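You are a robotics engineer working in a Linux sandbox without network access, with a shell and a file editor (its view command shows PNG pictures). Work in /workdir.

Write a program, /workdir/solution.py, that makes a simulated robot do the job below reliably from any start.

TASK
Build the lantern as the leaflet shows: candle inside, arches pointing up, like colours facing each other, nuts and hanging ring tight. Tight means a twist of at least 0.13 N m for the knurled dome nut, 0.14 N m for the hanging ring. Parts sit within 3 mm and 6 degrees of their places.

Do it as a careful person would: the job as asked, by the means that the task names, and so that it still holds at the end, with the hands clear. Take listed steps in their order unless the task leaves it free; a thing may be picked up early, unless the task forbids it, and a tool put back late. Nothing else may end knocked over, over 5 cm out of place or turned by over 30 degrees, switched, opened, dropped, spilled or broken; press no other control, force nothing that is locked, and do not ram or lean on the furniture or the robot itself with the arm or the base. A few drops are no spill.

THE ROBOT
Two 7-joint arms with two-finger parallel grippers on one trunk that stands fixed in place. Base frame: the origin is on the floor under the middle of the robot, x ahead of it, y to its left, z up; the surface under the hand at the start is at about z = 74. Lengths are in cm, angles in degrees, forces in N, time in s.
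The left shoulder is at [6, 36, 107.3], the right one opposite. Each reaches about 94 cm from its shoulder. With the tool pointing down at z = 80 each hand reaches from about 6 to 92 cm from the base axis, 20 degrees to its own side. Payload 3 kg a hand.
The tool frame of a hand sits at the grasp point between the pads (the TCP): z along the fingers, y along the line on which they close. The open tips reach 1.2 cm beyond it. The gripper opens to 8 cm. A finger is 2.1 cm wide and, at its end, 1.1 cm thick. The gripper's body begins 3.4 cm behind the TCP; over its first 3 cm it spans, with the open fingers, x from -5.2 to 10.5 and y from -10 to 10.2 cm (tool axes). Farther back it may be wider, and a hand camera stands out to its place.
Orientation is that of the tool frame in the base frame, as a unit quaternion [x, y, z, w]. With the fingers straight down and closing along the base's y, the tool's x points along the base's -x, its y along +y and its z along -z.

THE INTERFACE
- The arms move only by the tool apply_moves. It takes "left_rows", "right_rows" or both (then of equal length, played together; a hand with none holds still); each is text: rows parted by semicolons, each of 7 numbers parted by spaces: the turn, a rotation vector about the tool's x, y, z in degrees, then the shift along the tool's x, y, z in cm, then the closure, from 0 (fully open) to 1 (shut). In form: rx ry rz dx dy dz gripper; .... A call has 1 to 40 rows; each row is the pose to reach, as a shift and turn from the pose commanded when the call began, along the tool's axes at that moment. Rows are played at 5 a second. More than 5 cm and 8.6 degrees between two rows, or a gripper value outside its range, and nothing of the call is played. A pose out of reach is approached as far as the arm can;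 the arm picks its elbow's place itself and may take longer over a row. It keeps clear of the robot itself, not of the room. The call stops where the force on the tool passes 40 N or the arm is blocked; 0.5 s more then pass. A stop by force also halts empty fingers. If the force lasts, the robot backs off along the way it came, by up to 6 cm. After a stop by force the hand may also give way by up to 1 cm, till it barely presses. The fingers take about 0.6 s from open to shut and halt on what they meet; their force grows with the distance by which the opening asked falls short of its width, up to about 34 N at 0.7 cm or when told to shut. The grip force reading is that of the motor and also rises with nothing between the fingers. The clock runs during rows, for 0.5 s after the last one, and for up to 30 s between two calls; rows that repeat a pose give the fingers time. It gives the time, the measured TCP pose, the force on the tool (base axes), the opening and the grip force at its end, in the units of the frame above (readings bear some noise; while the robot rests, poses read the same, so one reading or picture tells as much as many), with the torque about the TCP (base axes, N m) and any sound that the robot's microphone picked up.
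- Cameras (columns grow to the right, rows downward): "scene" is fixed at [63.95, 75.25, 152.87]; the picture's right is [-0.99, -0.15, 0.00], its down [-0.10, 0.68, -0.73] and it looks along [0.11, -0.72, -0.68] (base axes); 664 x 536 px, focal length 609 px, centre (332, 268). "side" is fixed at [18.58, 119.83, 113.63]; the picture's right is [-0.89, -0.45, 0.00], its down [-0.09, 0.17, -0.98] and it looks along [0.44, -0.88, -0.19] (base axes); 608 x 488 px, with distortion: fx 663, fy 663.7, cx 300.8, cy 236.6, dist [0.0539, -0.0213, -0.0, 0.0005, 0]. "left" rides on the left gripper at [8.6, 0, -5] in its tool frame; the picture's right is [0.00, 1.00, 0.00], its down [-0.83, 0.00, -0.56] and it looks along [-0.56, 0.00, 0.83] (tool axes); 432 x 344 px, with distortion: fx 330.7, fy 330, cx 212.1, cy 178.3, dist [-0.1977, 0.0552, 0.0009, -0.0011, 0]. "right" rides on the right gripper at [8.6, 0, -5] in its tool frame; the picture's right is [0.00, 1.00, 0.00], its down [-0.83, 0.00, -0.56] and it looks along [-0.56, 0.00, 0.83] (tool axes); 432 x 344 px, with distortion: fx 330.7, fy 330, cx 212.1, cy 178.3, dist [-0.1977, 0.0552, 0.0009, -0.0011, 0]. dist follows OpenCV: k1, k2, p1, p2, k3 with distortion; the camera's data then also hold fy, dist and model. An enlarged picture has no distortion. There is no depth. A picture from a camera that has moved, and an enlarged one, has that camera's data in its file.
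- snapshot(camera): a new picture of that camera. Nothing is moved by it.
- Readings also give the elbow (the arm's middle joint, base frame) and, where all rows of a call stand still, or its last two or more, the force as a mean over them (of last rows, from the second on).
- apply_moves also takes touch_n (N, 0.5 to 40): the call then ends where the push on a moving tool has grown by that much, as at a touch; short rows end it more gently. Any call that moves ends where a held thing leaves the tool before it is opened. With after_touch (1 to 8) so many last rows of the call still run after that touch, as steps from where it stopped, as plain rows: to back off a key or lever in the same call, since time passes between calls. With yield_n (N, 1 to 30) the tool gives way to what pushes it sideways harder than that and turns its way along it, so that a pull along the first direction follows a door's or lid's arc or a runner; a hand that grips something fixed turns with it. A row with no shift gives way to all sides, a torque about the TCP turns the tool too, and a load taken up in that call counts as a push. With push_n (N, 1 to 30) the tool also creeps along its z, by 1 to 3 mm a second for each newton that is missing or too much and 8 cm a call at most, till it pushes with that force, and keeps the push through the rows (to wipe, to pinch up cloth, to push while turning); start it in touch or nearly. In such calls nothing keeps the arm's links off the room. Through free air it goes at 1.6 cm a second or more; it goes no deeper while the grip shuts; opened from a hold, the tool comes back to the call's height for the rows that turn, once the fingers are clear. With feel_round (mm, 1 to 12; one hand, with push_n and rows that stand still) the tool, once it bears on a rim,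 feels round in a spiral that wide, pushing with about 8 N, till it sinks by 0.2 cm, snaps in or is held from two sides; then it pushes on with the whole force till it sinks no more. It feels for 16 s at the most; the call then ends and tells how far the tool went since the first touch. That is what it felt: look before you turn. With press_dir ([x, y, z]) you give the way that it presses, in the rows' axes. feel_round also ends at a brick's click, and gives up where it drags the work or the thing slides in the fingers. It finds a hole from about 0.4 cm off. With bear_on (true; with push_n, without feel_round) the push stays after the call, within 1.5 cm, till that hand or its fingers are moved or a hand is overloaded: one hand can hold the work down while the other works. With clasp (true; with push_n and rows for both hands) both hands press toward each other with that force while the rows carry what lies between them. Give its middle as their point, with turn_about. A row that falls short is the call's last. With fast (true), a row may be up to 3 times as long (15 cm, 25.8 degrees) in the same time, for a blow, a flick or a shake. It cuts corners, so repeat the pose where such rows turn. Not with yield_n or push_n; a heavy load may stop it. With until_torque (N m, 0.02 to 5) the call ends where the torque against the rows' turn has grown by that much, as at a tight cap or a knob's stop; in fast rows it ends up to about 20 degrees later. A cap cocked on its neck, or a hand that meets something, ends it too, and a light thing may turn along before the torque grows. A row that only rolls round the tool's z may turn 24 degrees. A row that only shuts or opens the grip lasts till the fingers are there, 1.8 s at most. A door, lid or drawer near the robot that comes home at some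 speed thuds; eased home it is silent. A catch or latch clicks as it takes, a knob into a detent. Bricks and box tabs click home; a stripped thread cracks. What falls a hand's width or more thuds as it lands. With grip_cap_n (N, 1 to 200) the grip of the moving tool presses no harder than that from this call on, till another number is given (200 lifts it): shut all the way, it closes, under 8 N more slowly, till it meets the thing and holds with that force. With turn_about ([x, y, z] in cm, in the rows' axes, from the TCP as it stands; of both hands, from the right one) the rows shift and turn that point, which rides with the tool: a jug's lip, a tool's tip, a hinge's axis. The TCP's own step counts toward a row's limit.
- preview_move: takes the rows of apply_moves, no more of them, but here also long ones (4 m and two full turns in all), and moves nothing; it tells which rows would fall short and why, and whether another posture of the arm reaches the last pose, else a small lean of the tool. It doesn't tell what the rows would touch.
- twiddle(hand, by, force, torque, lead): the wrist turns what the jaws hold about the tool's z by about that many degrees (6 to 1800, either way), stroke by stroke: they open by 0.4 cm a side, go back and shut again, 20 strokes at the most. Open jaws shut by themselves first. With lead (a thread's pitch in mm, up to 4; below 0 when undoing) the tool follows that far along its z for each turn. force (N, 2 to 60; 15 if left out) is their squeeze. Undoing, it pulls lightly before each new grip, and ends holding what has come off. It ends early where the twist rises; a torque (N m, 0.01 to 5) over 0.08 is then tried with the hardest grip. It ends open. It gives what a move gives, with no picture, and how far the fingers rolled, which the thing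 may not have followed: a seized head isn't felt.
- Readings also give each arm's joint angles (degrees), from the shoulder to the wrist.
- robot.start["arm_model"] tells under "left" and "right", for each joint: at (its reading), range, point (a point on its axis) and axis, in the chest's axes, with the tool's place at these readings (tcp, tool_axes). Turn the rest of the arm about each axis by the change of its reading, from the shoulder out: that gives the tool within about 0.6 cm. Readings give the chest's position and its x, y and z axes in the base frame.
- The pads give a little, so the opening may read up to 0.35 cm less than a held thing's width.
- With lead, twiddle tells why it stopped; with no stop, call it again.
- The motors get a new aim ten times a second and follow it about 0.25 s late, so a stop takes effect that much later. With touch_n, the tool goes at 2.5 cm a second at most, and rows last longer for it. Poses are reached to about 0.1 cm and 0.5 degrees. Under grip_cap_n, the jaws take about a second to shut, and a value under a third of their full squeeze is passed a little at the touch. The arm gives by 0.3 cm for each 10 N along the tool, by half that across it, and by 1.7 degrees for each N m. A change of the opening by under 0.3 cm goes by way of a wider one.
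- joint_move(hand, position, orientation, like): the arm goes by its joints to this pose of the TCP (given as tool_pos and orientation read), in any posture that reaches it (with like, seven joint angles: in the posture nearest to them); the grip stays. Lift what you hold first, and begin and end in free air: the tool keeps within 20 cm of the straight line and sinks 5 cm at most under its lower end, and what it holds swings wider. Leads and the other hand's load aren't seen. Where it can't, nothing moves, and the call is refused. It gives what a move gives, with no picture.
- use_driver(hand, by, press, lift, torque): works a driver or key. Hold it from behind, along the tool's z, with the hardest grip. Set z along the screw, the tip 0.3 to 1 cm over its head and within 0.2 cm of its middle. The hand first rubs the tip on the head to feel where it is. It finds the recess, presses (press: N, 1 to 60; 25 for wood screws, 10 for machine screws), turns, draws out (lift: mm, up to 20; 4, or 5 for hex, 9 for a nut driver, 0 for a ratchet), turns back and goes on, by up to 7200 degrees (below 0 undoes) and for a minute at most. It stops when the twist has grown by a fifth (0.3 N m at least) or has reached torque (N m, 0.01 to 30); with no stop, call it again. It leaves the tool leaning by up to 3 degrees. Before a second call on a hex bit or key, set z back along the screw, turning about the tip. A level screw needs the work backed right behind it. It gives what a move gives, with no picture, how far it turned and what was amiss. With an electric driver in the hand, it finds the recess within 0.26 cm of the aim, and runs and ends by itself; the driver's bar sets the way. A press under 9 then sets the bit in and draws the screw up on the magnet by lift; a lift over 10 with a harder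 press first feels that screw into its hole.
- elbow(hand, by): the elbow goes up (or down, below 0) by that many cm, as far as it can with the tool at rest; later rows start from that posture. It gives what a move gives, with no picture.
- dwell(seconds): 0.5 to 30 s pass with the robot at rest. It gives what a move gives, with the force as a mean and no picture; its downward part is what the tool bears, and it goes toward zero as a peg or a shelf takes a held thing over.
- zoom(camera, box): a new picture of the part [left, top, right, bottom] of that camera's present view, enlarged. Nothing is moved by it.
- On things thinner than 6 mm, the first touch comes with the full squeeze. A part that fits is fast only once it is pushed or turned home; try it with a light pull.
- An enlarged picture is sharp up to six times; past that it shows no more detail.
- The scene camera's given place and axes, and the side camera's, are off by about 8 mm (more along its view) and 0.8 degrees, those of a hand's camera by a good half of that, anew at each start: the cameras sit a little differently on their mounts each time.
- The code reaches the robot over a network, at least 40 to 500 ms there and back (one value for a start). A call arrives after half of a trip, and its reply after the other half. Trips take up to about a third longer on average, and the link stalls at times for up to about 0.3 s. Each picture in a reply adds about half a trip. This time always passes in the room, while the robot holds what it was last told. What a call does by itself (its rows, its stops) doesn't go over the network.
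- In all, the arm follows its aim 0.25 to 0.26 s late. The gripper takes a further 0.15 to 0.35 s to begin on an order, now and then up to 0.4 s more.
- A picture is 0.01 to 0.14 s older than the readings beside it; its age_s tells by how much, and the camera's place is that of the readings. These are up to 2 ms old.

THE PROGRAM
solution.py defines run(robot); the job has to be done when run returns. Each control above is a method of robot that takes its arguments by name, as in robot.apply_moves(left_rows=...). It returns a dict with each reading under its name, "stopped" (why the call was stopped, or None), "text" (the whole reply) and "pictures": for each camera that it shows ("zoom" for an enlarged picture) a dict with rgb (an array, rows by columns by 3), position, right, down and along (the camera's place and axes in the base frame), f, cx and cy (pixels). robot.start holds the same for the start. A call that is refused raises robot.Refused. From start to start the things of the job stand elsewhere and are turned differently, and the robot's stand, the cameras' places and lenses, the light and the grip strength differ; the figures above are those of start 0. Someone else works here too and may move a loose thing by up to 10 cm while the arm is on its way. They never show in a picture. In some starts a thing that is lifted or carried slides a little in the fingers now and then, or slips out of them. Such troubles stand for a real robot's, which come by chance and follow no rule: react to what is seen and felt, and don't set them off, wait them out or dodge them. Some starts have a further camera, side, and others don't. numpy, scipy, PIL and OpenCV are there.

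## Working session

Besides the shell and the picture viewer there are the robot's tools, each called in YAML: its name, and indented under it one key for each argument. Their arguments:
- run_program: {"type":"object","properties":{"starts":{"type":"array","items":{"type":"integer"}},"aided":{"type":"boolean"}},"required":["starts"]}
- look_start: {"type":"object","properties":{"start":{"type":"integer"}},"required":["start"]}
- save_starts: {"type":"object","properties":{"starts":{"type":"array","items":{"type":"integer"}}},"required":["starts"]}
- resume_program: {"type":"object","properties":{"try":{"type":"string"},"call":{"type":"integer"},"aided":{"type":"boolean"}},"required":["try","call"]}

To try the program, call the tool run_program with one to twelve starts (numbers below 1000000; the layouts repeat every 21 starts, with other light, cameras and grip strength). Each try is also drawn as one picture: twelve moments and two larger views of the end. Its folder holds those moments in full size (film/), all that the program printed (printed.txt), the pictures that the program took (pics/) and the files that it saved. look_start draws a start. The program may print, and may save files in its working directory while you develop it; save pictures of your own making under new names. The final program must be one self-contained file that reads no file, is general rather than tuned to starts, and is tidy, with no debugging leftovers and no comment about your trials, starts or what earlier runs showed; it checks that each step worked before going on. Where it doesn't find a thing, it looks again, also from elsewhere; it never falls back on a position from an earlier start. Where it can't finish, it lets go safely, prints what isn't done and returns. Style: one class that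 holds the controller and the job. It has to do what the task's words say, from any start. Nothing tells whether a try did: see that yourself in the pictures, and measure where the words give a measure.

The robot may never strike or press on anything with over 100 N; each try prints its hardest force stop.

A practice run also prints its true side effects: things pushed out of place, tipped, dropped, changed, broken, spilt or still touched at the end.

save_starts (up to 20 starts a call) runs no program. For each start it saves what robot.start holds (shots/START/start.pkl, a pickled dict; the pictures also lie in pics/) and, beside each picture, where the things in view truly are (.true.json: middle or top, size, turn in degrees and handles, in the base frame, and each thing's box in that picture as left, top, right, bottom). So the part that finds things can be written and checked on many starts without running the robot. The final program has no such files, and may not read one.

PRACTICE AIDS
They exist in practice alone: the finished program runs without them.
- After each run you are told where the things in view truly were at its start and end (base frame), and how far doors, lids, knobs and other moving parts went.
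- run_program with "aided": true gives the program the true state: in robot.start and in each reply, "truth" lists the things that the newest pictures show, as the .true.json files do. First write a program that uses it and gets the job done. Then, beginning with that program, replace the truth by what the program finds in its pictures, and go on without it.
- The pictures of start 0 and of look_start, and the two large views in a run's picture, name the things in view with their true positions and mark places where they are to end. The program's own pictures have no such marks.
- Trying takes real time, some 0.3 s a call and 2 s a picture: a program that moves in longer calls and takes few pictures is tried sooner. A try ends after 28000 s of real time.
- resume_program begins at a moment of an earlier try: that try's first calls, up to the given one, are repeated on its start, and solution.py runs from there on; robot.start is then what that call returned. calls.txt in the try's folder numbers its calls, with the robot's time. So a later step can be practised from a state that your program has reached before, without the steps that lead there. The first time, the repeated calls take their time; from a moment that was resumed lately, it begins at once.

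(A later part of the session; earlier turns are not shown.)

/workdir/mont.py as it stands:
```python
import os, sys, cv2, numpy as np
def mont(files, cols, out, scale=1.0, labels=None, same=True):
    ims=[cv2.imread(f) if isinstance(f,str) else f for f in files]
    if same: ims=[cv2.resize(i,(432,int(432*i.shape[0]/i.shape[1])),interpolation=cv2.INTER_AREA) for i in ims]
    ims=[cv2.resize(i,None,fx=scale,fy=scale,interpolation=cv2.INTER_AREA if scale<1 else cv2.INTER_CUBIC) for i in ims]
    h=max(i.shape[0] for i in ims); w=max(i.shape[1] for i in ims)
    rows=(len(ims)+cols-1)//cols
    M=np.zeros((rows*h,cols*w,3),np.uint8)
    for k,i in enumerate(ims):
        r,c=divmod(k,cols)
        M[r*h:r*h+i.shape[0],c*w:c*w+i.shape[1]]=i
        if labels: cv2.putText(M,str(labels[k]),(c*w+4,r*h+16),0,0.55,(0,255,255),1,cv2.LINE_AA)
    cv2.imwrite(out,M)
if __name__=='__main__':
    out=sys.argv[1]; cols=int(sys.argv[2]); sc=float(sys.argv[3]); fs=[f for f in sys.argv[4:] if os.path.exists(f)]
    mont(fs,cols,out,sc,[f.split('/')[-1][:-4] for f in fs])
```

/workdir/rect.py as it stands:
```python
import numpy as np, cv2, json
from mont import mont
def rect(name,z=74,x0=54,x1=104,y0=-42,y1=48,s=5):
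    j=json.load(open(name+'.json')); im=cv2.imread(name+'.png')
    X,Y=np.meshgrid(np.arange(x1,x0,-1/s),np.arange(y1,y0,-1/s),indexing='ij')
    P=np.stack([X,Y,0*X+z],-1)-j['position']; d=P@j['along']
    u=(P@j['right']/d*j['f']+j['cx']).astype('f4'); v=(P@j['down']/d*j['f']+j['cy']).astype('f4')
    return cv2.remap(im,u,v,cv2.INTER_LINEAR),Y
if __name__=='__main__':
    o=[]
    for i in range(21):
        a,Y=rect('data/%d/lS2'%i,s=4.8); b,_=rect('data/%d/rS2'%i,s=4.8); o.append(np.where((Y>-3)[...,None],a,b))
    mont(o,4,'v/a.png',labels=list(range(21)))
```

View /workdir/v/b2.png

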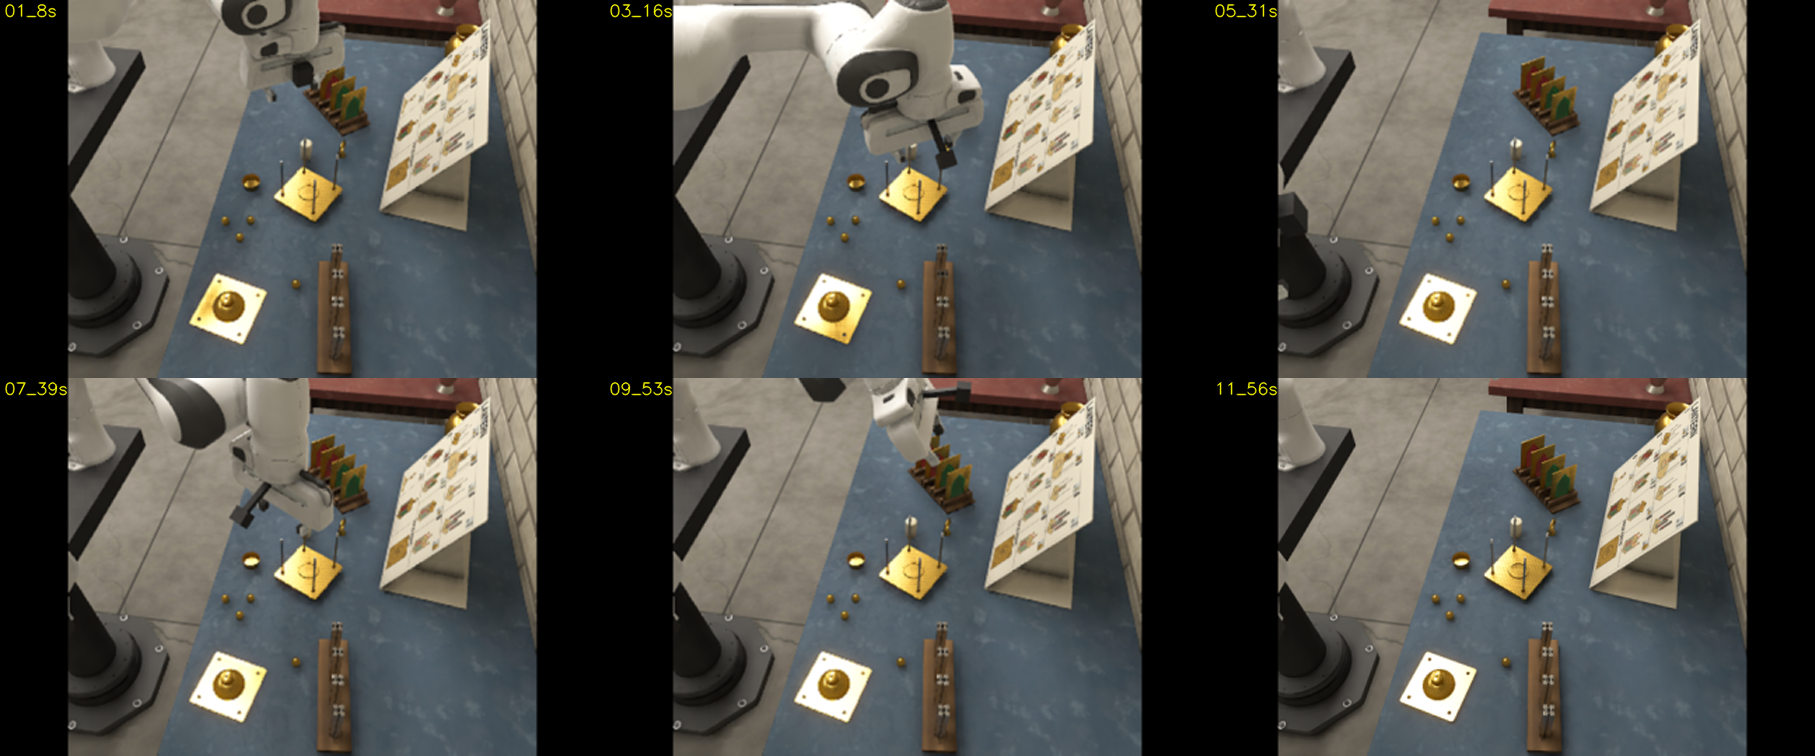

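View /workdir/v/b1.png

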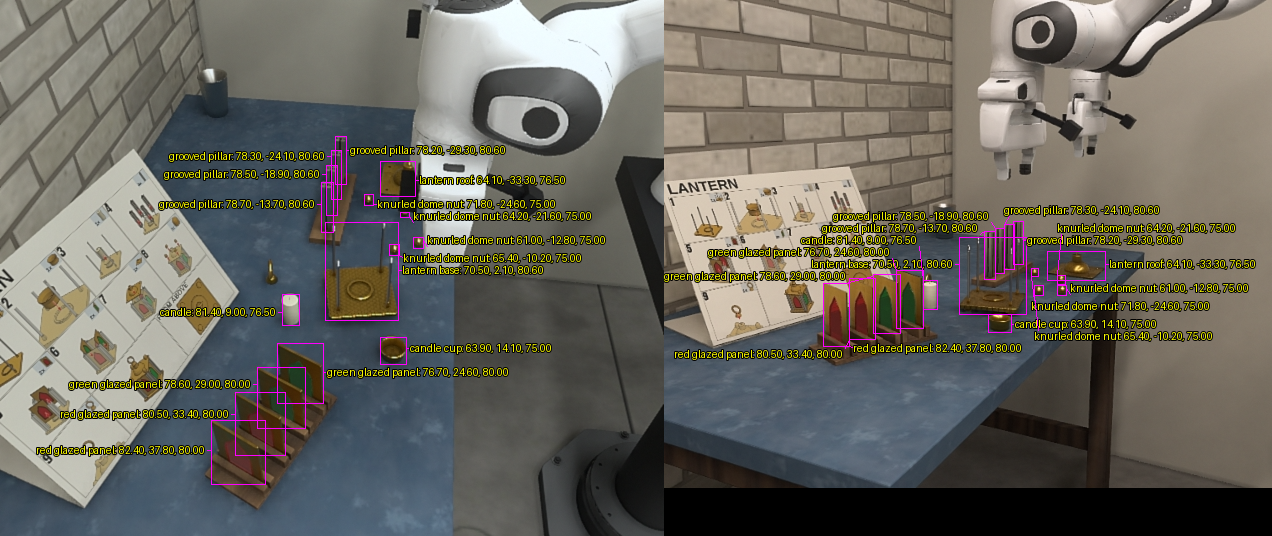

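```bash
cd /workdir; python3 - <<'E'
import json,glob,cv2,numpy as np
from rect import rect
for n in (0,7):
    seen={}
    for f in glob.glob('shots/%d/pics/*.true.json'%n):
        j=json.load(open(f)); j=j if isinstance(j,list) else j.get('things',j)
        for t in j: seen[(t['name'],tuple(t['centre']))]=t
    for k,t in sorted(seen.items()):
        if n==0 or 'rack' in k[0] or 'board' in k[0]: print(n,{a:b for a,b in t.items() if a not in('box',)})
a,_=rect('data/7/lS2',z=75,x0=62,x1=84,y0=16,y1=44,s=22); b,_=rect('data/0/rS2',z=75,x0=68,x1=90,y0=-36,y1=-8,s=22)
c,_=rect('data/19/lS2',z=75,x0=73,x1=95,y0=16,y1=44,s=22)
cv2.imwrite('v/c1.png',np.hstack([a,b,c]))
E
grep -rhi "rack\|board\|easel" shots/*/pics/*.true.json | sort | uniq -c | head
```

```text
0 {'name': 'candle', 'centre': [81.4, 9.0, 76.5], 'size': [2.7, 2.7, 5.0], 'yaw': -107.0, 'tilt': 0, 'foot_top_z': [74.0, 79.0]}
0 {'name': 'candle cup', 'centre': [63.9, 14.1, 75.0], 'size': [4.2, 4.2, 2.1], 'yaw': -67.0, 'tilt': 0, 'foot_top_z': [74.0, 76.1]}
0 {'name': 'green glazed panel', 'centre': [76.7, 24.6, 80.0], 'size': [7.3, 0.3, 10.4], 'yaw': -24.0, 'tilt': 0, 'foot_top_z': [74.8, 85.2]}
0 {'name': 'green glazed panel', 'centre': [78.6, 29.0, 80.0], 'size': [7.3, 0.3, 10.4], 'yaw': -24.0, 'tilt': 0, 'foot_top_z': [74.8, 85.2]}
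0 {'name': 'grooved pillar', 'centre': [78.2, -29.3, 80.6], 'size': [1.8, 1.8, 10.5], 'yaw': -92.0, 'tilt': 0, 'foot_top_z': [75.4, 85.9]}
0 {'name': 'grooved pillar', 'centre': [78.3, -24.1, 80.6], 'size': [1.8, 1.8, 10.5], 'yaw': -92.0, 'tilt': 0, 'foot_top_z': [75.4, 85.9]}
0 {'name': 'grooved pillar', 'centre': [78.5, -18.9, 80.6], 'size': [1.8, 1.8, 10.5], 'yaw': -92.0, 'tilt': 0, 'foot_top_z': [75.4, 85.9]}
0 {'name': 'grooved pillar', 'centre': [78.7, -13.7, 80.6], 'size': [1.8, 1.8, 10.5], 'yaw': -92.0, 'tilt': 0, 'foot_top_z': [75.4, 85.9]}
0 {'name': 'knurled dome nut', 'centre': [61.0, -12.8, 75.0], 'size': [1.8, 1.8, 2.0], 'yaw': -84.0, 'tilt': 0, 'foot_top_z': [74.0, 76.0]}
0 {'name': 'knurled dome nut', 'centre': [64.2, -21.6, 75.0], 'size': [1.8, 1.8, 2.0], 'yaw': -118.0, 'tilt': 0, 'foot_top_z': [74.0, 76.0]}
0 {'name': 'knurled dome nut', 'centre': [65.4, -10.2, 75.0], 'size': [1.8, 1.8, 2.0], 'yaw': -55.0, 'tilt': 0, 'foot_top_z': [74.0, 76.0]}
0 {'name': 'knurled dome nut', 'centre': [71.8, -24.6, 75.0], 'size': [1.8, 1.8, 2.0], 'yaw': -87.0, 'tilt': 0, 'foot_top_z': [74.0, 76.0]}
0 {'name': 'lantern base', 'centre': [70.5, 2.1, 80.6], 'size': [11.6, 11.6, 13.3], 'yaw': -77.0, 'tilt': 0, 'foot_top_z': [74.0, 87.3]}
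0 {'name': 'lantern roof', 'centre': [64.1, -33.3, 76.5], 'size': [11.2, 11.2, 5.0], 'yaw': -90.0, 'tilt': 0, 'foot_top_z': [74.0, 79.0]}
0 {'name': 'red glazed panel', 'centre': [80.5, 33.4, 80.0], 'size': [7.3, 0.3, 10.4], 'yaw': -24.0, 'tilt': 0, 'foot_top_z': [74.8, 85.2]}
0 {'name': 'red glazed panel', 'centre': [82.4, 37.8, 80.0], 'size': [7.3, 0.3, 10.4], 'yaw': -24.0, 'tilt': 0, 'foot_top_z': [74.8, 85.2]}
```

View /workdir/v/c1.png

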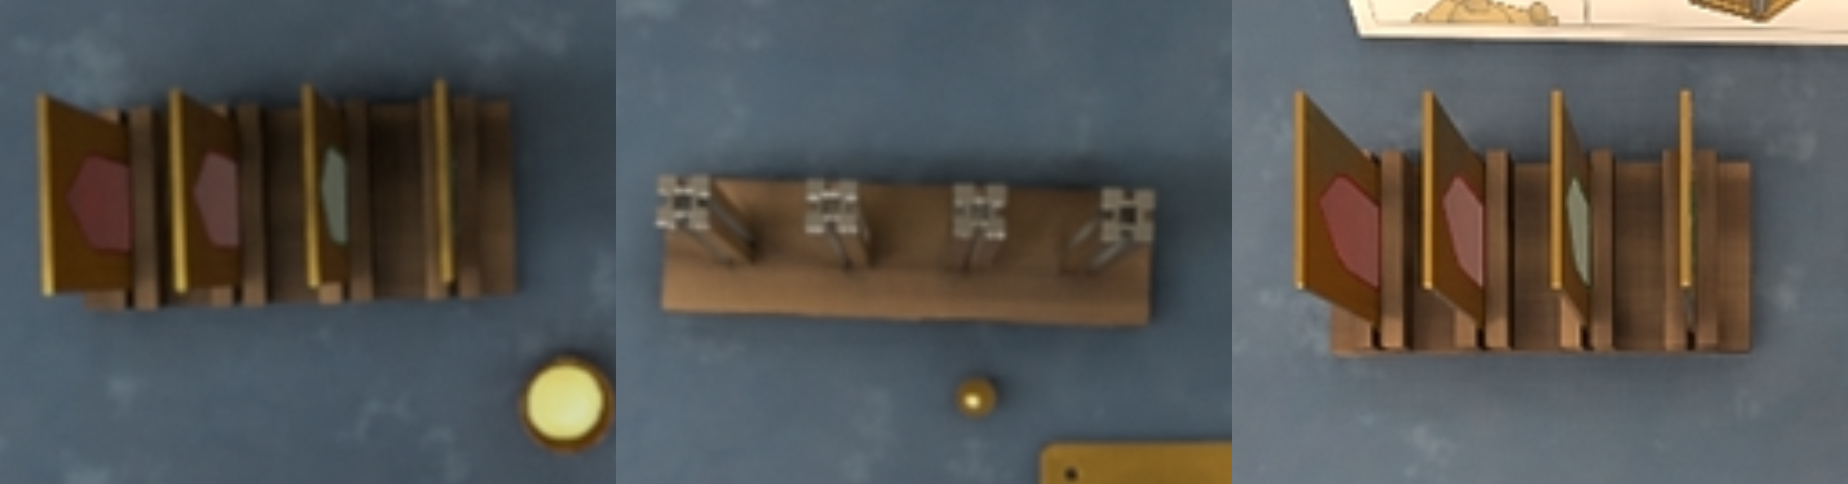

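```bash
cd /workdir; for d in runs/00[3-9]* runs/01[0-7]*; do echo -n "$d: "; ls $d/*.png | xargs -n1 basename | grep -v film | tr '\n' ' ' | sed 's/.png//g' | cut -c1-400; echo; done; cat t5.py | head -50
python3 - <<'E'
import json,numpy as np
def ray(n,u,v):
    j=json.load(open('start0/pics/000_%s.json'%n)); d=np.array(j['right'])*(u-j['cx'])/j['f']+np.array(j['down'])*(v-j['cy'])/j['f']+j['along']; return np.array(j['position']),d/np.linalg.norm(d)
def tri(a,b):
    t=np.linalg.lstsq(np.c_[a[1],-b[1]],b[0]-a[0],rcond=None)[0]; return a[0]+t[0]*a[1],b[0]+t[1]*b[1]
print(tri(ray('scene',135,150),ray('side',210,168)))
p,d=ray('scene',237,310); print(p+d*(74.3-p[2])/d[2]); p,d=ray('scene',70,520); print(p+d*(74.3-p[2])/d[2])
import glob
for n in range(21): print(n,np.round(json.load(open(glob.glob('shots/%d/pics/*scene.json'%n)[0]))['position']),end='; ')
E
```

```text
runs/003_start0: base base_z100 base_z240 candle candle_z80 cup cup_z80 leaf leaf_z300 leafa leafb leafc leafd nut nut_z72 panel panel_z120 panel_z240 pillar pillar_z200 pillar_z80 pillartop pillartop_z200 pillartop_z72 ring ring_z100 roof roof_z200 roof_z80 z_leaf z_leaf1 z_leaf2 

runs/004_start0: L0_0 L0_1 L1_0 L1_1 L2_0 L2_1 L3_0 L3_1 R0_0 R1_0 R2_0 S0_2 S0_3 S0_4 S0_5 S2_0 S2_1 S2_2 S2_3 

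runs/005_start0: G0_0 G0_1 G1_0 G1_1 G1_2 L4_0 L5_0 P0_0 P1_0 P2_0 P2_1 S0_0 S0_1 S0_2 S0_3 S0_4 S0_5 S1_0 S3_0 closed 

runs/006_start0: A0 B0_0 

runs/007_start0: 
runs/008_start0: A0 

runs/009_start0: 
runs/010_start0: Ba_0 Bb_0 C0 C1 C2 C3 C4 C5 C6 C7_0 

runs/011_start0: P_a P_b P_c P_d P_e P_pre 

runs/012_start0: C0_0 C1_0 C2_0 C3_0 C4_0 C5_0 P0 Pa0 Pb0 

runs/013_start0: C0_0 C1_0 C2_0 C3_0 C4_0 C5_0 P0 P1 P2 P3 P_f_0 Pa0 Pa1 Pa2 Pa3 Pb0 Pb1 Pb2 Pb3 

runs/014_start0: L0_0 L1_0 L2_0 M0_0 M1_0 P0 P1 P2 P3 Pa0 Pa1 Pa2 Pa3 Pb0 Pb1 Pb2 Pb3 Pc0 Pc1 Pc2 Pc3 

runs/015_start0: L0_0 L1_0 N0 Na0 Nb0 Nc0 Nd R_0 Ra Rad Rb Rc Rs 

runs/016_start0: N0 N1 Na0 Nb0 Nc0 R_0 

runs/017_start0: A 

def run(robot):
    b=B(robot); b.fixed=pickle.load(open('/workdir/shots/0/start.pkl','rb'))['pictures']; b.maxn=110
    h='right'; he=HE[h]; Z=ZO[h]
    p=b.cmd[h][0].copy(); y0=b.cmd[h][1][0]; mid=66
    def turn(y1,w,dz=0,rate=22,**kw):
        p0,a0=b.cmd[h]; n=int(np.ceil(abs(y1-a0[0])/rate)); q=np.array([*p[:2],p0[2]])
        return b.rows(h,[(q,[a0[0],0,0],w)]+[(q+[0,0,dz*k/n],[a0[0]+(y1-a0[0])*k/n,0,0],w) for k in range(1,n+1)],**kw)
    def tell():
        t=truth(b,''); print('   ',[(x['centre'],x['yaw'],x['foot_top_z'][0]) for x in t if ('nut' in x['name'] and x['centre'][2]>80) or 'base' in x['name']])
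    turn(mid+50,0,grip_cap_n=12); b.say(h,'back')
    for i in range(28):
        turn(mid-50,0,-.022,grip_cap_n=12); b.say(h,'turn%d'%i)
        tz=b.o[h+'_wrist_torque'][2]
        if i%3==0 or abs(tz)>.08: tell()
        if abs(tz)>.08: break
        turn(mid+50,2.6)
    b.shot('side',p-[0,0,1.3],110,'A')
    for k in range(3): b.upd(robot.dwell(seconds=.5)); b.say(h,'dwell')
    turn(mid+50,2.6); turn(mid-50,0,grip_cap_n=12); b.say(h,'again'); tell()
    turn(mid+50,2.6); b.go(h,w=0,grip_cap_n=200); b.say(h,'hard')
    turn(mid+20,0,rate=1,until_torque=.2); b.say(h,'tight'); tell()
    for k in range(3): b.upd(robot.dwell(seconds=.5)); b.say(h,'dwell')
    b.go(h,w=2.6); b.say(h,'open'); tell()
    for z in (88.4,88.0,87.7):
        b.go(h,[*p[:2],z],mid)
        for y in (mid-110,mid+110):
            turn(y,2.6,rate=4,until_torque=.12); b.say(h,'sweep%.1f'%z); turn(mid,2.6)
    tell()
(array([108.66096634,  -5.19296089,  98.85183255]), array([105.68897298,  -7.30528252,  99.53754095]))
[91.33978035  5.25303344 74.3       ]
[103.18593082  44.97397319  74.3       ]
0 [ 64.  75. 153.]; 1 [ 63.  77. 153.]; 2 [ 66.  75. 141.]; 3 [ 29.  78. 165.]; 4 [108. -28. 168.]; 5 [104. -40. 173.]; 6 [ 43. -17. 181.]; 7 [ 20.  63. 137.]; 8 [ 98. -51. 160.]; 9 [ 61. -68. 161.]; 10 [ 67. -65. 159.]; 11 [ 61.  79. 146.]; 12 [ 70. -68. 151.]; 13 [ 18.  60. 148.]; 14 [109. -45. 159.]; 15 [ 79.  82. 138.]; 16 [ 82. -62. 156.]; 17 [ 98. -71. 139.]; 18 [111. -59. 145.]; 19 [ 40. -63. 156.]; 20 [ 89. -67. 150.]; 
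```

```bash
cd /workdir/runs; python3 ../mont.py ../v/c2.png 5 0.85 003_start0/cup_z80.png 003_start0/candle_z80.png 003_start0/nut_z72.png 003_start0/ring_z100.png 003_start0/roof_z200.png 010_start0/Ba_0.png 010_start0/C7_0.png 013_start0/Pa1.png 013_start0/Pb1.png 013_start0/P_f_0.png 014_start0/Pa1.png 014_start0/Pb1.png 014_start0/Pc1.png 014_start0/M0_0.png 015_start0/Rb.png 016_start0/R_0.png 016_start0/Na0.png 016_start0/Nb0.png 016_start0/Nc0.png 016_start0/N1.png
```

```text
(no output)
```

View /workdir/v/c2.png

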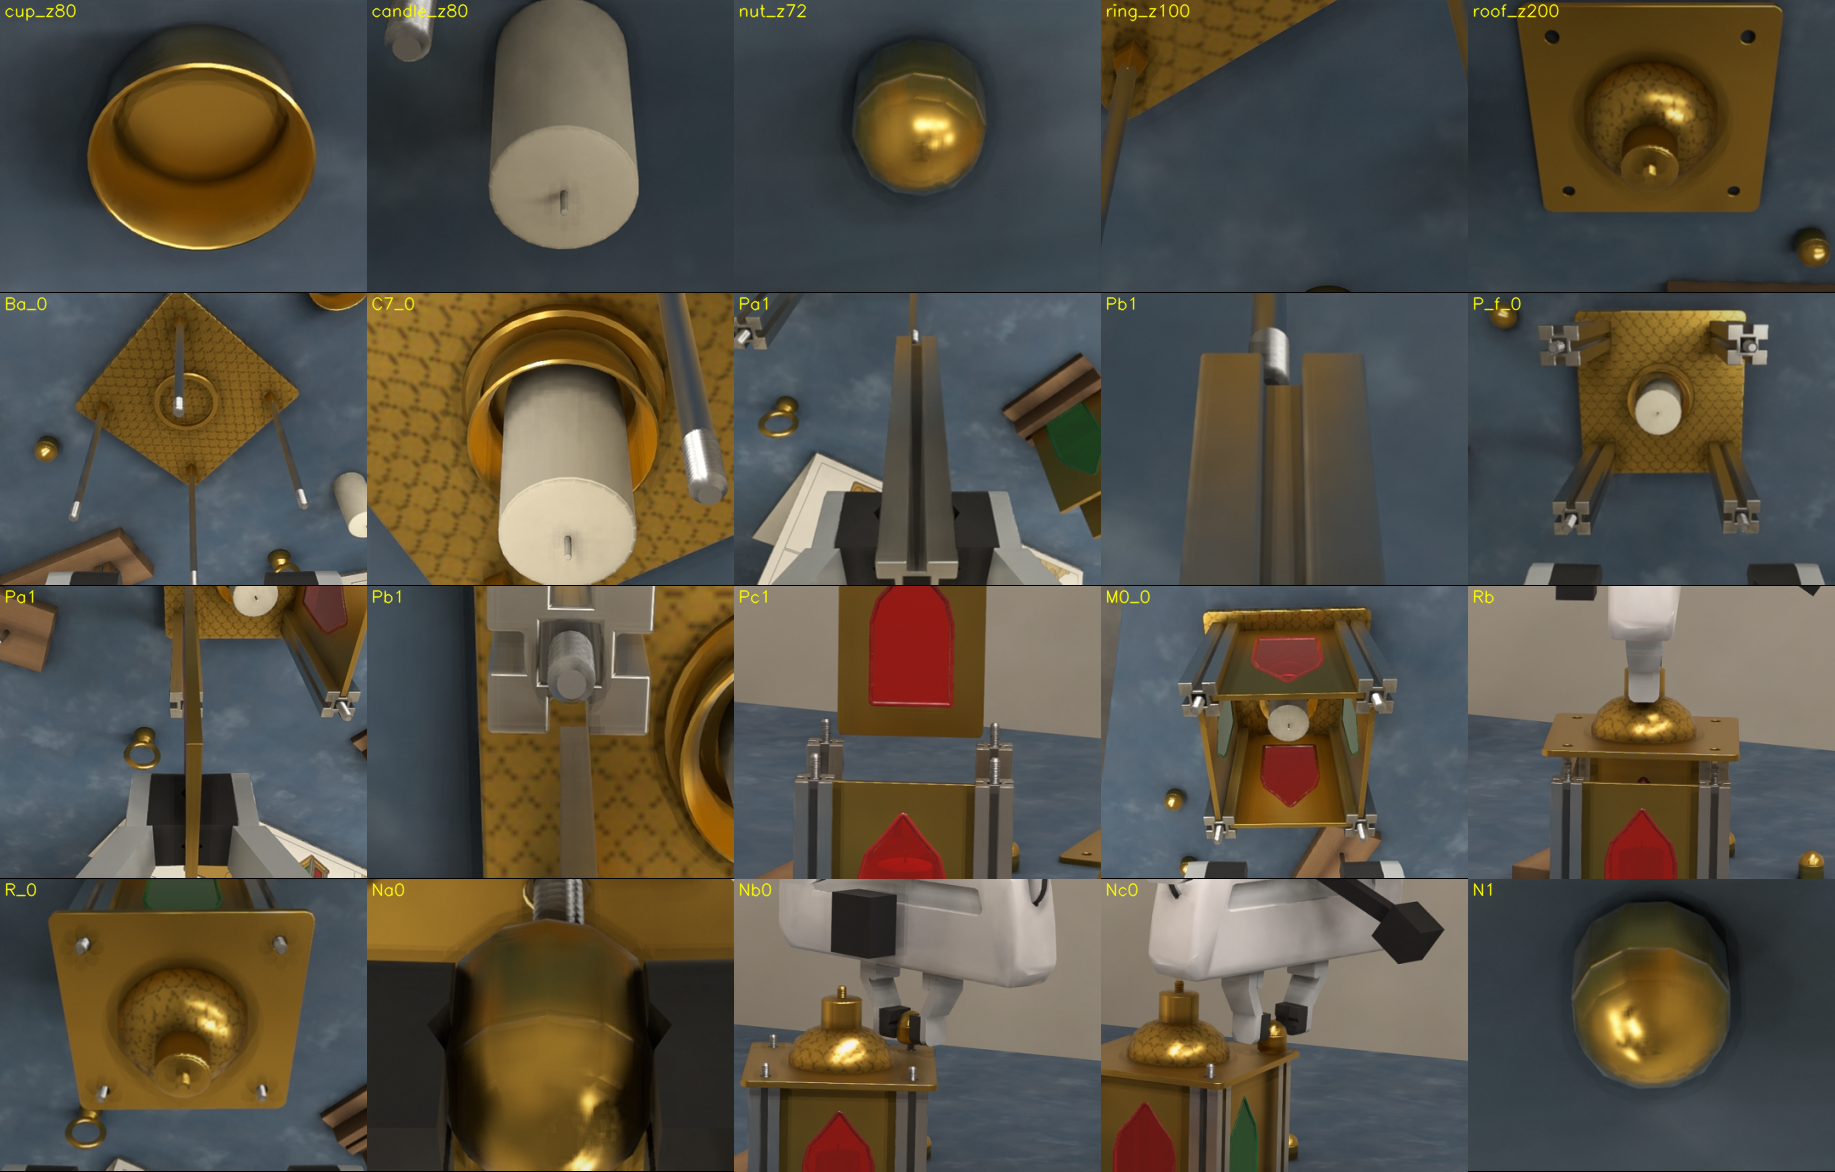

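```bash
mkdir -p /workdir/src; cd /workdir; cat > src/a_space.py <<'E'
"""Builds the lantern with two arms, guided by their hand cameras and by touch.

Lengths are in cm, angles in degrees. A pose is [x, y, z, yaw, lean x, lean y]: a turn about
the vertical and then a lean that swings the lower end towards (lean x, lean y). A hand's pose
is that of its grasp point, a thing's pose that of the middle of its foot.
"""
from itertools import product
from types import SimpleNamespace

import cv2
import numpy as np
from numpy.linalg import inv, norm
from scipy.ndimage import gaussian_filter1d
from scipy.optimize import least_squares
from scipy.spatial.transform import Rotation

TABLE = 74.0
SIDE = {"left": 1, "right": -1}
DOWN = np.diag([-1.0, 1.0, -1.0])  # the tool's axes at yaw 0 without lean


# ---------------------------------------------------------------- poses

def along(yaw):
    return np.array([np.cos(np.radians(yaw)), np.sin(np.radians(yaw))])


def heading(vector):
    return float(np.degrees(np.arctan2(vector[1], vector[0])))


def wrap(angle, period=360):
    return (angle + period / 2) % period - period / 2


def make_pose(xy, z, yaw=0.0, lean=(0.0, 0.0)):
    return np.array([xy[0], xy[1], z, yaw, lean[0], lean[1]], float)


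def at_height(pose, z):
    return make_pose(pose, z, pose[3], pose[4:])


def attitude(pose):
    c, s = along(pose[3])
    tilt = cv2.Rodrigues(np.radians([pose[5], -pose[4], 0.0]))[0]
    return tilt @ [[c, -s, 0], [s, c, 0], [0, 0, 1]]


def frame(pose):
    matrix = np.eye(4)
    matrix[:3, :3], matrix[:3, 3] = attitude(pose), pose[:3]
    return matrix


def pose_of(matrix, yaw_near):
    down = -matrix[:3, 2]
    lean = np.degrees(np.arccos(np.clip(-down[2], -1, 1))) * along(heading(down))
    yaw = heading(attitude(make_pose((0, 0), 0, 0, lean)).T @ matrix[:3, 0])
    return make_pose(matrix[:2, 3], matrix[2, 3], yaw_near + wrap(yaw - yaw_near), lean)


def compose(outer, inner):
    """The pose that `inner`, given relative to `outer`, has in the room."""
    return pose_of(frame(outer) @ frame(inner), outer[3] + inner[3])


def relative(outer, pose):
    return pose_of(inv(frame(outer)) @ frame(pose), pose[3] - outer[3])


def invert(pose):
    return relative(pose, np.zeros(6))


E
cat > src/b_shapes.py <<'E'
# ---------------------------------------------------------------- what the things look like
# An outline is an array of [point, tangent] pairs on the edges that show from a given eye.

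ROD, ROD_TIP = 4.2, 13.3
PILLAR_PITCH, PANEL_PITCH = 5.2, 4.8


def line(start, end, count):
    start, end = np.array(start, float), np.array(end, float)
    points = start + (end - start) * (np.arange(count)[:, None] + 0.5) / count
    return np.stack([points, np.tile((end - start) / norm(end - start), (count, 1))], 1)


def arc(centre, radius, count, middle=0.0, half=180.0):
    c, s = along(middle + half * ((2 * np.arange(count) + 1) / count - 1))
    return np.stack([centre + radius * np.c_[c, s, 0 * c], np.c_[-s, c, 0 * c]], 1)


def flanks(xy, radius, low, high, eye, count):
    """The two sides of an upright cylinder, unless it is seen from straight above."""
    offset = eye[:2] - xy
    if norm(offset) < 2 * radius:
        return np.zeros((0, 2, 3))
    half = np.degrees(np.arccos(radius / norm(offset)))
    feet = [xy + radius * along(heading(offset) + side * half) for side in (1, -1)]
    return np.vstack([line([*foot, low], [*foot, high], count) for foot in feet])


def oblong(half_x, half_y, z, count, corner=0.2):
    x, y = half_x - corner, half_y - corner
    return np.vstack([line([s * half_x, -y, z], [s * half_x, y, z], count) for s in (1, -1)]
                     + [line([-x, s * half_y, z], [x, s * half_y, z], count) for s in (1, -1)])


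def placed(edges, pose):
    edges = edges @ attitude(pose).T
    edges[:, 0] += pose[:3]
    return edges


def fourfold(edges):
    return np.vstack([placed(edges, make_pose((0, 0), 0, 90 * k)) for k in range(4)])


def outline(kind, eye):
    """The edges of a thing in its own axes, seen from `eye` in those axes."""
    near, middle = heading(eye), np.zeros(2)
    rods = [np.array(xy) for xy in product((ROD, -ROD), repeat=2)]
    if kind == "base":
        parts = [oblong(5.76, 5.76, 1.6, 24, 1.0), arc([0, 0, 2.0], 2.25, 16)]
        parts += [flanks(rod, 0.216, 4.0, 13.0, eye, 12) for rod in rods]
    elif kind == "cup":
        parts = [arc([0, 0, 2.05], 2.1, 48)]
    elif kind == "candle":
        parts = [arc([0, 0, 4.55], 1.35, 32), flanks(middle, 1.35, 2.2, 4.3, eye, 8)]
    elif kind == "pillar top":
        side = [line([0.9, 0.3 * s, 10.5], [0.9, 0.8 * s, 10.5], 4) for s in (1, -1)]
        side += [line([0.55, 0.215 * s, 10.5], [0.85, 0.215 * s, 10.5], 3) for s in (1, -1)]
        parts = [fourfold(np.vstack(side + [line([0.495, -0.15, 10.5], [0.495, 0.15, 10.5], 3)]))]
    elif kind == "pillar board":
        parts = [oblong(11.0, 3.05, 1.4, 16)]
    elif kind == "panel rack":
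        parts = [oblong(4.4, 9.6, 0.8, 12)]
        parts += [line([-3.8, y, 3.0], [3.8, y, 3.0], 4)
                  for k, s in product(range(4), (0.22, 1.0, -0.22, -1.0))
                  for y in [(k - 1.5) * PANEL_PITCH + s]]
    elif kind == "roof":
        parts = [oblong(5.57, 5.57, 0.3, 24, 0.8), fourfold(arc([ROD, ROD, 0.3], 0.305, 10))]
        parts += [arc([0, 0, 0.3], 2.9, 12, near, 80)]
    elif kind == "nut":
        parts = [arc([0, 0, 1.15], 0.88, 24), flanks(middle, 0.88, 0.1, 1.0, eye, 6)]
    elif kind == "ring":
        c, s = along(np.linspace(-40, 220, 22))
        points, tangents = np.c_[1.49 * c, 0 * c, 2.81 + 1.49 * s], np.c_[-s, 0 * c, c]
        normals = np.cross(tangents, points - eye)
        normals *= 0.28 / norm(normals, axis=1, keepdims=True)
        parts = [np.stack([points + side * normals, tangents], 1) for side in (1, -1)]
        parts += [arc([0, 0, 0.05], 1.08, 14, near, 80)]
    return np.vstack(parts)


E
cat > src/c_sight.py <<'E'
# ---------------------------------------------------------------- finding things in pictures
# A view holds a picture and its camera. A mount is the error of a hand camera's given place:
# a shift and a turn in its own axes, and a change of height.

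def camera_of(view, mount=None):
    mount = view.mount if mount is None else mount
    eye = view.eye + view.axes @ mount[:3] + [0, 0, mount[6]]
    return eye, view.axes @ cv2.Rodrigues(np.radians(mount[3:6]))[0]


def project(view, points, mount=None):
    eye, axes = camera_of(view, mount)
    local = (points - eye) @ axes
    return local[..., :2] / np.maximum(local[..., 2:], 1.0) * view.f + view.centre


def in_picture(view, pixels):
    return ((pixels > 3) & (pixels < np.array(view.rgb.shape[1::-1]) - 4)).all(-1)


def sample(image, pixels):
    pixels = pixels.astype(np.float32)
    return cv2.remap(image, pixels[..., 0], pixels[..., 1], cv2.INTER_LINEAR,
                     borderMode=cv2.BORDER_REPLICATE)


def pixels_per_cm(view, point):
    return view.f / norm(point[:3] - view.eye)


def seen_outline(view, kind, pose):
    return outline(kind, attitude(pose).T @ (camera_of(view)[0] - pose[:3]))


def edge_field(view, blur):
    """Per pixel a complex number: its angle is twice the gradient's, its size 0 to 1."""
    smooth = cv2.GaussianBlur(view.rgb, (0, 0), blur)
    gradient = cv2.Sobel(smooth, -1, 1, 0) + 1j * cv2.Sobel(smooth, -1, 0, 1)
    power = (abs(gradient) ** 2).sum(2)
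    return (gradient ** 2).sum(2) / (power + (110 / (blur + 1)) ** 2)


def scan(views, kind, places, yaws, step):
    """How well the pictures' edges suit a thing at each of the places; and its best yaw there."""
    middle = places.mean(0)
    fields = [edge_field(view, max(0.6, 0.6 * step * pixels_per_cm(view, middle))) for view in views]
    scores = []
    for yaw in yaws:
        total = count = 0
        for view, field in zip(views, fields):
            edges = seen_outline(view, kind, make_pose(middle, middle[2], yaw))
            edges = placed(edges, make_pose((0, 0), 0, yaw))
            points = places[:, None] + edges[:, 0]
            pixels = project(view, points)
            way = (project(view, points + 0.01 * edges[:, 1]) - pixels) @ [1, 1j]
            inside = in_picture(view, pixels)
            column, row = np.moveaxis(np.rint(pixels * inside[..., None]).astype(int), -1, 0)
            total -= (inside * (field[row, column] * way.conj() / (way + 1e-12)).real).sum(1)
            count += inside.sum(1)
        scores.append(total / np.maximum(count, 0.7 * len(edges)))
    return np.max(scores, 0), np.asarray(yaws)[np.argmax(scores, 0)]


def trace(view, edges, reach, mount=None):
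    """Looks across each edge for the picture's own: where it is, its normal, whether found."""
    pixels = project(view, edges[:, 0], mount)
    way = project(view, edges[:, 0] + 0.01 * edges[:, 1], mount) - pixels
    way /= norm(way, axis=1, keepdims=True) + 1e-12
    normal = way[:, ::-1] * [-1, 1]
    steps = np.arange(-reach - 2, reach + 2.01, 0.5)
    across = pixels[:, None] + steps[:, None] * normal[:, None]
    profile = np.mean([sample(view.rgb, across + k * way[:, None]) for k in range(-2, 3)], 0)
    slope = norm(gaussian_filter1d(profile, 1.4, axis=1, order=1), axis=2)
    peaks = (slope >= np.roll(slope, 1, 1)) & (slope >= np.roll(slope, -1, 1)) & (abs(steps) <= reach)
    weight = slope * peaks * np.exp(-0.5 * (steps / reach) ** 2)
    best = np.clip(weight.argmax(1), 1, len(steps) - 2)
    before, top, after = (slope[np.arange(len(best)), best + k] for k in (-1, 0, 1))
    shift = steps[best] + 0.25 * (before - after) / np.minimum(before - 2 * top + after, -1e-6)
    found = (weight.max(1) > 1.2) & in_picture(view, pixels)
    return pixels + shift[:, None] * normal, normal, found


def fit(views, kind, guess, spread, reach=0.25, calibrate=False):
    """Moves the outline onto the pictures' edges. `spread` is how far each value of the pose may
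    be off. Gives the pose, the share of the outline that was found, and the camera's mount."""
    mount_spread = np.array([0.5, 0.5, 0.5, 0.5, 0.5, 0.5, 0.1]) * calibrate
    spread = np.r_[spread, mount_spread]
    free = spread > 0
    prior = np.r_[guess, views[0].mount]
    state = prior.copy()

    def misfit(values):
        state[free] = prior[free] + values * spread[free]
        errors = []
        for view, edges, (pixels, normal, found) in matches:
            seen = project(view, placed(edges, state[:6])[:, 0], state[6:] if calibrate else None)
            errors.append(((seen - pixels) * normal).sum(1)[found])
        return np.concatenate(errors + [0.3 * values])

    values = np.zeros(free.sum())
    for share in (1.0, 0.7, 0.45, 0.3, 0.2, 0.1):
        matches = []
        for view in views:
            edges = seen_outline(view, kind, state[:6])
            pixels = max(2.0, round(share * reach * pixels_per_cm(view, state)))
            matches.append((view, edges, trace(view, placed(edges, state[:6]), pixels,
                                               state[6:] if calibrate else None)))
        values = least_squares(misfit, values, loss="cauchy", f_scale=max(pixels / 6, 0.35)).x
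        errors = misfit(values)[:-len(values)]
    shown = sum(in_picture(view, project(view, placed(edges, state[:6])[:, 0])).sum()
                for view, edges, _ in matches)
    tolerance = max(1.0, 0.025 * pixels_per_cm(views[0], state))
    return state[:6], (abs(errors) < tolerance).sum() / max(shown, 0.5 * len(edges)), state[6:]


E
cat > vt.py <<'E'
import json,glob,sys,pickle,time
exec(open('src/a_space.py').read()+open('src/b_shapes.py').read()+open('src/c_sight.py').read())
np.set_printoptions(precision=2,suppress=True,linewidth=170)
def load(name,mount=None):
    j=json.load(open(name+'.json'))
    return SimpleNamespace(rgb=cv2.imread(name+'.png')[:,:,::-1].astype(np.float32),eye=np.array(j['position']),axes=Rotation.from_matrix(np.array([j['right'],j['down'],j['along']]).T).as_matrix(),f=j['f'],centre=np.array([j['cx'],j['cy']]),mount=np.array(j.get('mount',np.zeros(7))) if mount is None else mount,j=j)
def truth(n):
    seen={}
    for f in glob.glob('shots/%d/pics/*.true.json'%n):
        j=json.load(open(f)); j=j if isinstance(j,list) else j.get('things',j)
        for t in j: seen[(t['name'],tuple(t['centre']))]=t
    return list(seen.values())
def draw(view,items,sc=1.0):
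    im=cv2.resize(view.rgb[:,:,::-1].astype(np.uint8),None,fx=sc,fy=sc,interpolation=cv2.INTER_CUBIC)
    for kind,pose in items:
        for p in (project(view,placed(seen_outline(view,kind,pose),pose)[:,0])+.5)*sc-.5:
            if abs(p).max()<1e4: cv2.circle(im,(int(round(p[0])),int(round(p[1]))),1 if sc>1.2 else 0,(255,0,255),-1)
    return im
E
cat > c1.py <<'E'
from vt import *
M={}
for n in range(21):
    t=[t for t in truth(n) if 'base' in t['name']]
    g0=make_pose(t[0]['centre'],74,t[0]['yaw'])
    out=[]
    for h in 'rl':
        t0=time.time()
        vs=[load('data/%d/%sC%d'%(n,h,i)) for i in range(4)]
        # per view coarse start
        p,s,m=fit(vs,'base',g0,[2,2,0,5,0,0],reach=0.9,calibrate=True)
        for v in vs: v.mount=m
        p,s,m=fit(vs,'base',p,[2,2,0,5,0,0],reach=0.3,calibrate=True)
        M[n,h]=m; out.append(p)
        print(n,h,(p-g0)[[0,1,3]],'%.2f'%s,m,'%.1fs'%(time.time()-t0),end=' | ')
    print((out[0]-out[1])[[0,1,3]])
pickle.dump(M,open('mounts.pkl','wb'))
E
python3 c1.py
```

```text
0 r [-0.05  0.04  0.43] 0.93 [-0.14  0.33 -0.18  0.08  0.51 -0.42 -0.01] 1.4s | 0 l [-0.03  0.06 -0.14] 0.96 [-0.18  0.46 -0.36  0.37  0.01  0.19  0.14] 1.2s | [-0.02 -0.02  0.56]
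1 r [ 0.04 -0.03 -0.68] 0.89 [-0.11  0.09  0.57 -0.21 -0.07  0.06 -0.02] 1.4s | 1 l [ 0.03 -0.03 -0.43] 0.94 [ 0.71 -0.74 -0.2  -0.52 -0.64 -0.03  0.01] 1.4s | [ 0.01  0.   -0.25]
2 r [ 0.05  0.04 -1.23] 0.88 [ 0.42 -0.44  0.83  0.44 -0.54  1.1   1.17] 0.9s | 2 l [ 0.01  0.04 -0.64] 0.96 [ 0.23 -0.71  0.11 -0.33 -0.29  0.62  0.91] 1.2s | [ 0.04  0.   -0.59]
3 r [ 0.02 -0.08  0.66] 0.92 [-0.12 -0.04 -0.97  0.34  0.37 -0.24  0.32] 0.9s | 3 l [ 0.03 -0.05  0.16] 0.83 [ 0.11 -0.17  0.46 -0.55  0.27  0.04  0.03] 1.6s | [-0.01 -0.03  0.5 ]
4 r [ 0.02 -0.04  0.41] 0.83 [-0.21 -0.17 -1.16  0.42  0.13  0.4  -0.07] 0.8s | 4 l [ 0.03 -0.06 -0.04] 0.94 [ 0.43 -0.43 -0.21 -0.11  0.02  0.2   0.33] 1.1s | [-0.01  0.02  0.45]
5 r [ 0.06  0.03 -0.22] 0.92 [-0.12  0.2  -0.53  0.82 -0.06  0.67  0.11] 1.1s | 5 l [ 0.03 -0.   -0.58] 0.95 [ 0.47 -0.47 -0.12  0.4  -0.18  0.77  0.42] 0.9s | [0.03 0.03 0.36]
6 r [ 0.01 -0.03 -0.34] 0.94 [-0.18  0.25 -0.94 -0.    0.12  0.24  0.52] 1.1s | 6 l [ 0.01 -0.04 -0.71] 0.89 [ 0.13 -0.03  0.6  -0.16 -0.36  0.25  0.42] 1.1s | [0.01 0.01 0.37]
7 r [ 0.09  0.03 -1.19] 0.94 [ 0.18 -0.2   0.63  0.21 -1.15  1.14  0.59] 1.1s | 7 l [0.07 0.01 1.58] 0.85 [-0.52 -0.11 -0.39  0.47  0.53 -1.29  0.11] 1.1s | [ 0.02  0.02 -2.77]
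8 r [ 0.   -0.01  0.19] 0.95 [-0.52  0.23 -1.66  0.33  0.4  -0.31  0.03] 1.4s | 8 l [ 0.02 -0.01 -0.22] 0.93 [-0.27 -0.23  0.7   0.23 -0.31 -0.12 -0.01] 1.2s | [-0.02 -0.    0.41]
9 r [ 0.04  0.02 -1.06] 0.88 [ 0.2   0.08  0.18 -0.26 -0.15  0.46  0.51] 1.4s | 9 l [-0.    0.03 -1.02] 0.93 [ 0.75 -0.27 -1.43 -0.38 -0.39  0.36 -0.11] 1.3s | [ 0.04 -0.01 -0.04]
10 r [-0.05  0.01  0.46] 0.92 [ 0.21 -0.22 -0.11  0.13  0.08 -0.07  0.56] 1.5s | 10 l [-0.06  0.02 -0.05] 0.93 [ 0.3   0.43 -0.34  0.04 -0.48  0.74 -0.06] 1.4s | [ 0.01 -0.02  0.51]
11 r [ 0.02 -0.06 -0.21] 0.94 [-0.   -0.12  0.48  0.59 -0.02 -0.31  0.71] 1.3s | 11 l [-0.   -0.05 -0.04] 0.95 [-0.13  0.49 -0.54 -0.1  -0.08 -0.4   0.14] 1.1s | [ 0.02 -0.01 -0.17]
12 r [-0.03 -0.04 -0.87] 0.87 [ 0.02 -0.12 -0.03 -0.35 -0.24  0.42 -0.38] 0.9s | 12 l [ 0.02 -0.05  0.23] 0.94 [-0.17  0.18  0.46 -0.41  0.35 -1.04  0.24] 1.5s | [-0.05  0.01 -1.1 ]
13 r [ 0.    0.03 -0.87] 0.92 [ 0.24 -0.74  0.32  0.25 -0.27  0.7   0.94] 1.2s | 13 l [-0.03  0.04  0.07] 0.97 [ 0.07  0.03  1.17  0.59  0.14 -0.36  0.36] 1.2s | [ 0.03 -0.01 -0.94]
14 r [ 0.   -0.03 -0.49] 0.88 [ 0.26 -0.74  0.8  -0.56 -0.95  0.71  0.3 ] 1.6s | 14 l [-0.03 -0.01  0.32] 0.91 [-0.43 -0.04  0.87  0.39 -0.1  -0.06  0.03] 1.3s | [ 0.04 -0.02 -0.81]
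15 r [-0.02 -0.12 -1.25] 0.86 [ 0.36 -0.08  0.59 -0.16 -0.74  0.68  0.05] 1.4s | 15 l [-0.01 -0.08 -0.29] 0.92 [ 0.08 -0.01 -0.53  0.49  0.47 -0.42  0.1 ] 1.4s | [-0.02 -0.04 -0.96]
16 r [ 0.03 -0.02  0.19] 0.92 [ 0.1  -0.19 -1.04 -0.11 -0.46  0.14 -0.24] 1.3s | 16 l [ 0.08 -0.03  0.12] 0.87 [ 0.01 -0.26  0.27 -0.32 -0.24 -0.06  0.1 ] 1.3s | [-0.04  0.02  0.07]
17 r [-0.02 -0.    0.43] 0.91 [ 0.02 -0.07  1.65  0.08  0.11 -0.34  0.37] 1.1s | 17 l [ 0.   -0.04 -1.45] 0.95 [ 0.51 -0.27  1.7   0.07 -0.68  1.07  0.6 ] 0.9s | [-0.02  0.04  1.88]
18 r [0.02 0.   0.16] 0.91 [-0.05 -0.66 -1.4   0.1  -0.44  0.25  0.4 ] 1.0s | 18 l [-0.02 -0.    0.08] 0.90 [ 0.24  0.25  0.35  0.36 -0.06  0.36  0.03] 0.9s | [0.04 0.01 0.08]
19 r [ 0.01  0.05 -0.89] 0.90 [ 0.52 -0.31 -0.2  -0.1  -0.4   0.46  0.34] 1.0s | 19 l [0.   0.05 0.13] 0.91 [-0.24 -0.79 -1.65 -0.44  0.11 -0.36  0.07] 1.2s | [ 0.01  0.01 -1.02]
20 r [-0.01  0.03  0.08] 0.79 [ 0.14  0.37  0.91 -0.03 -0.07  0.55  0.07] 1.1s | 20 l [-0.03  0.01  0.44] 0.96 [-0.19  0.1   0.53  0.04  0.26 -0.59 -0.09] 0.7s | [ 0.01  0.02 -0.37]
```

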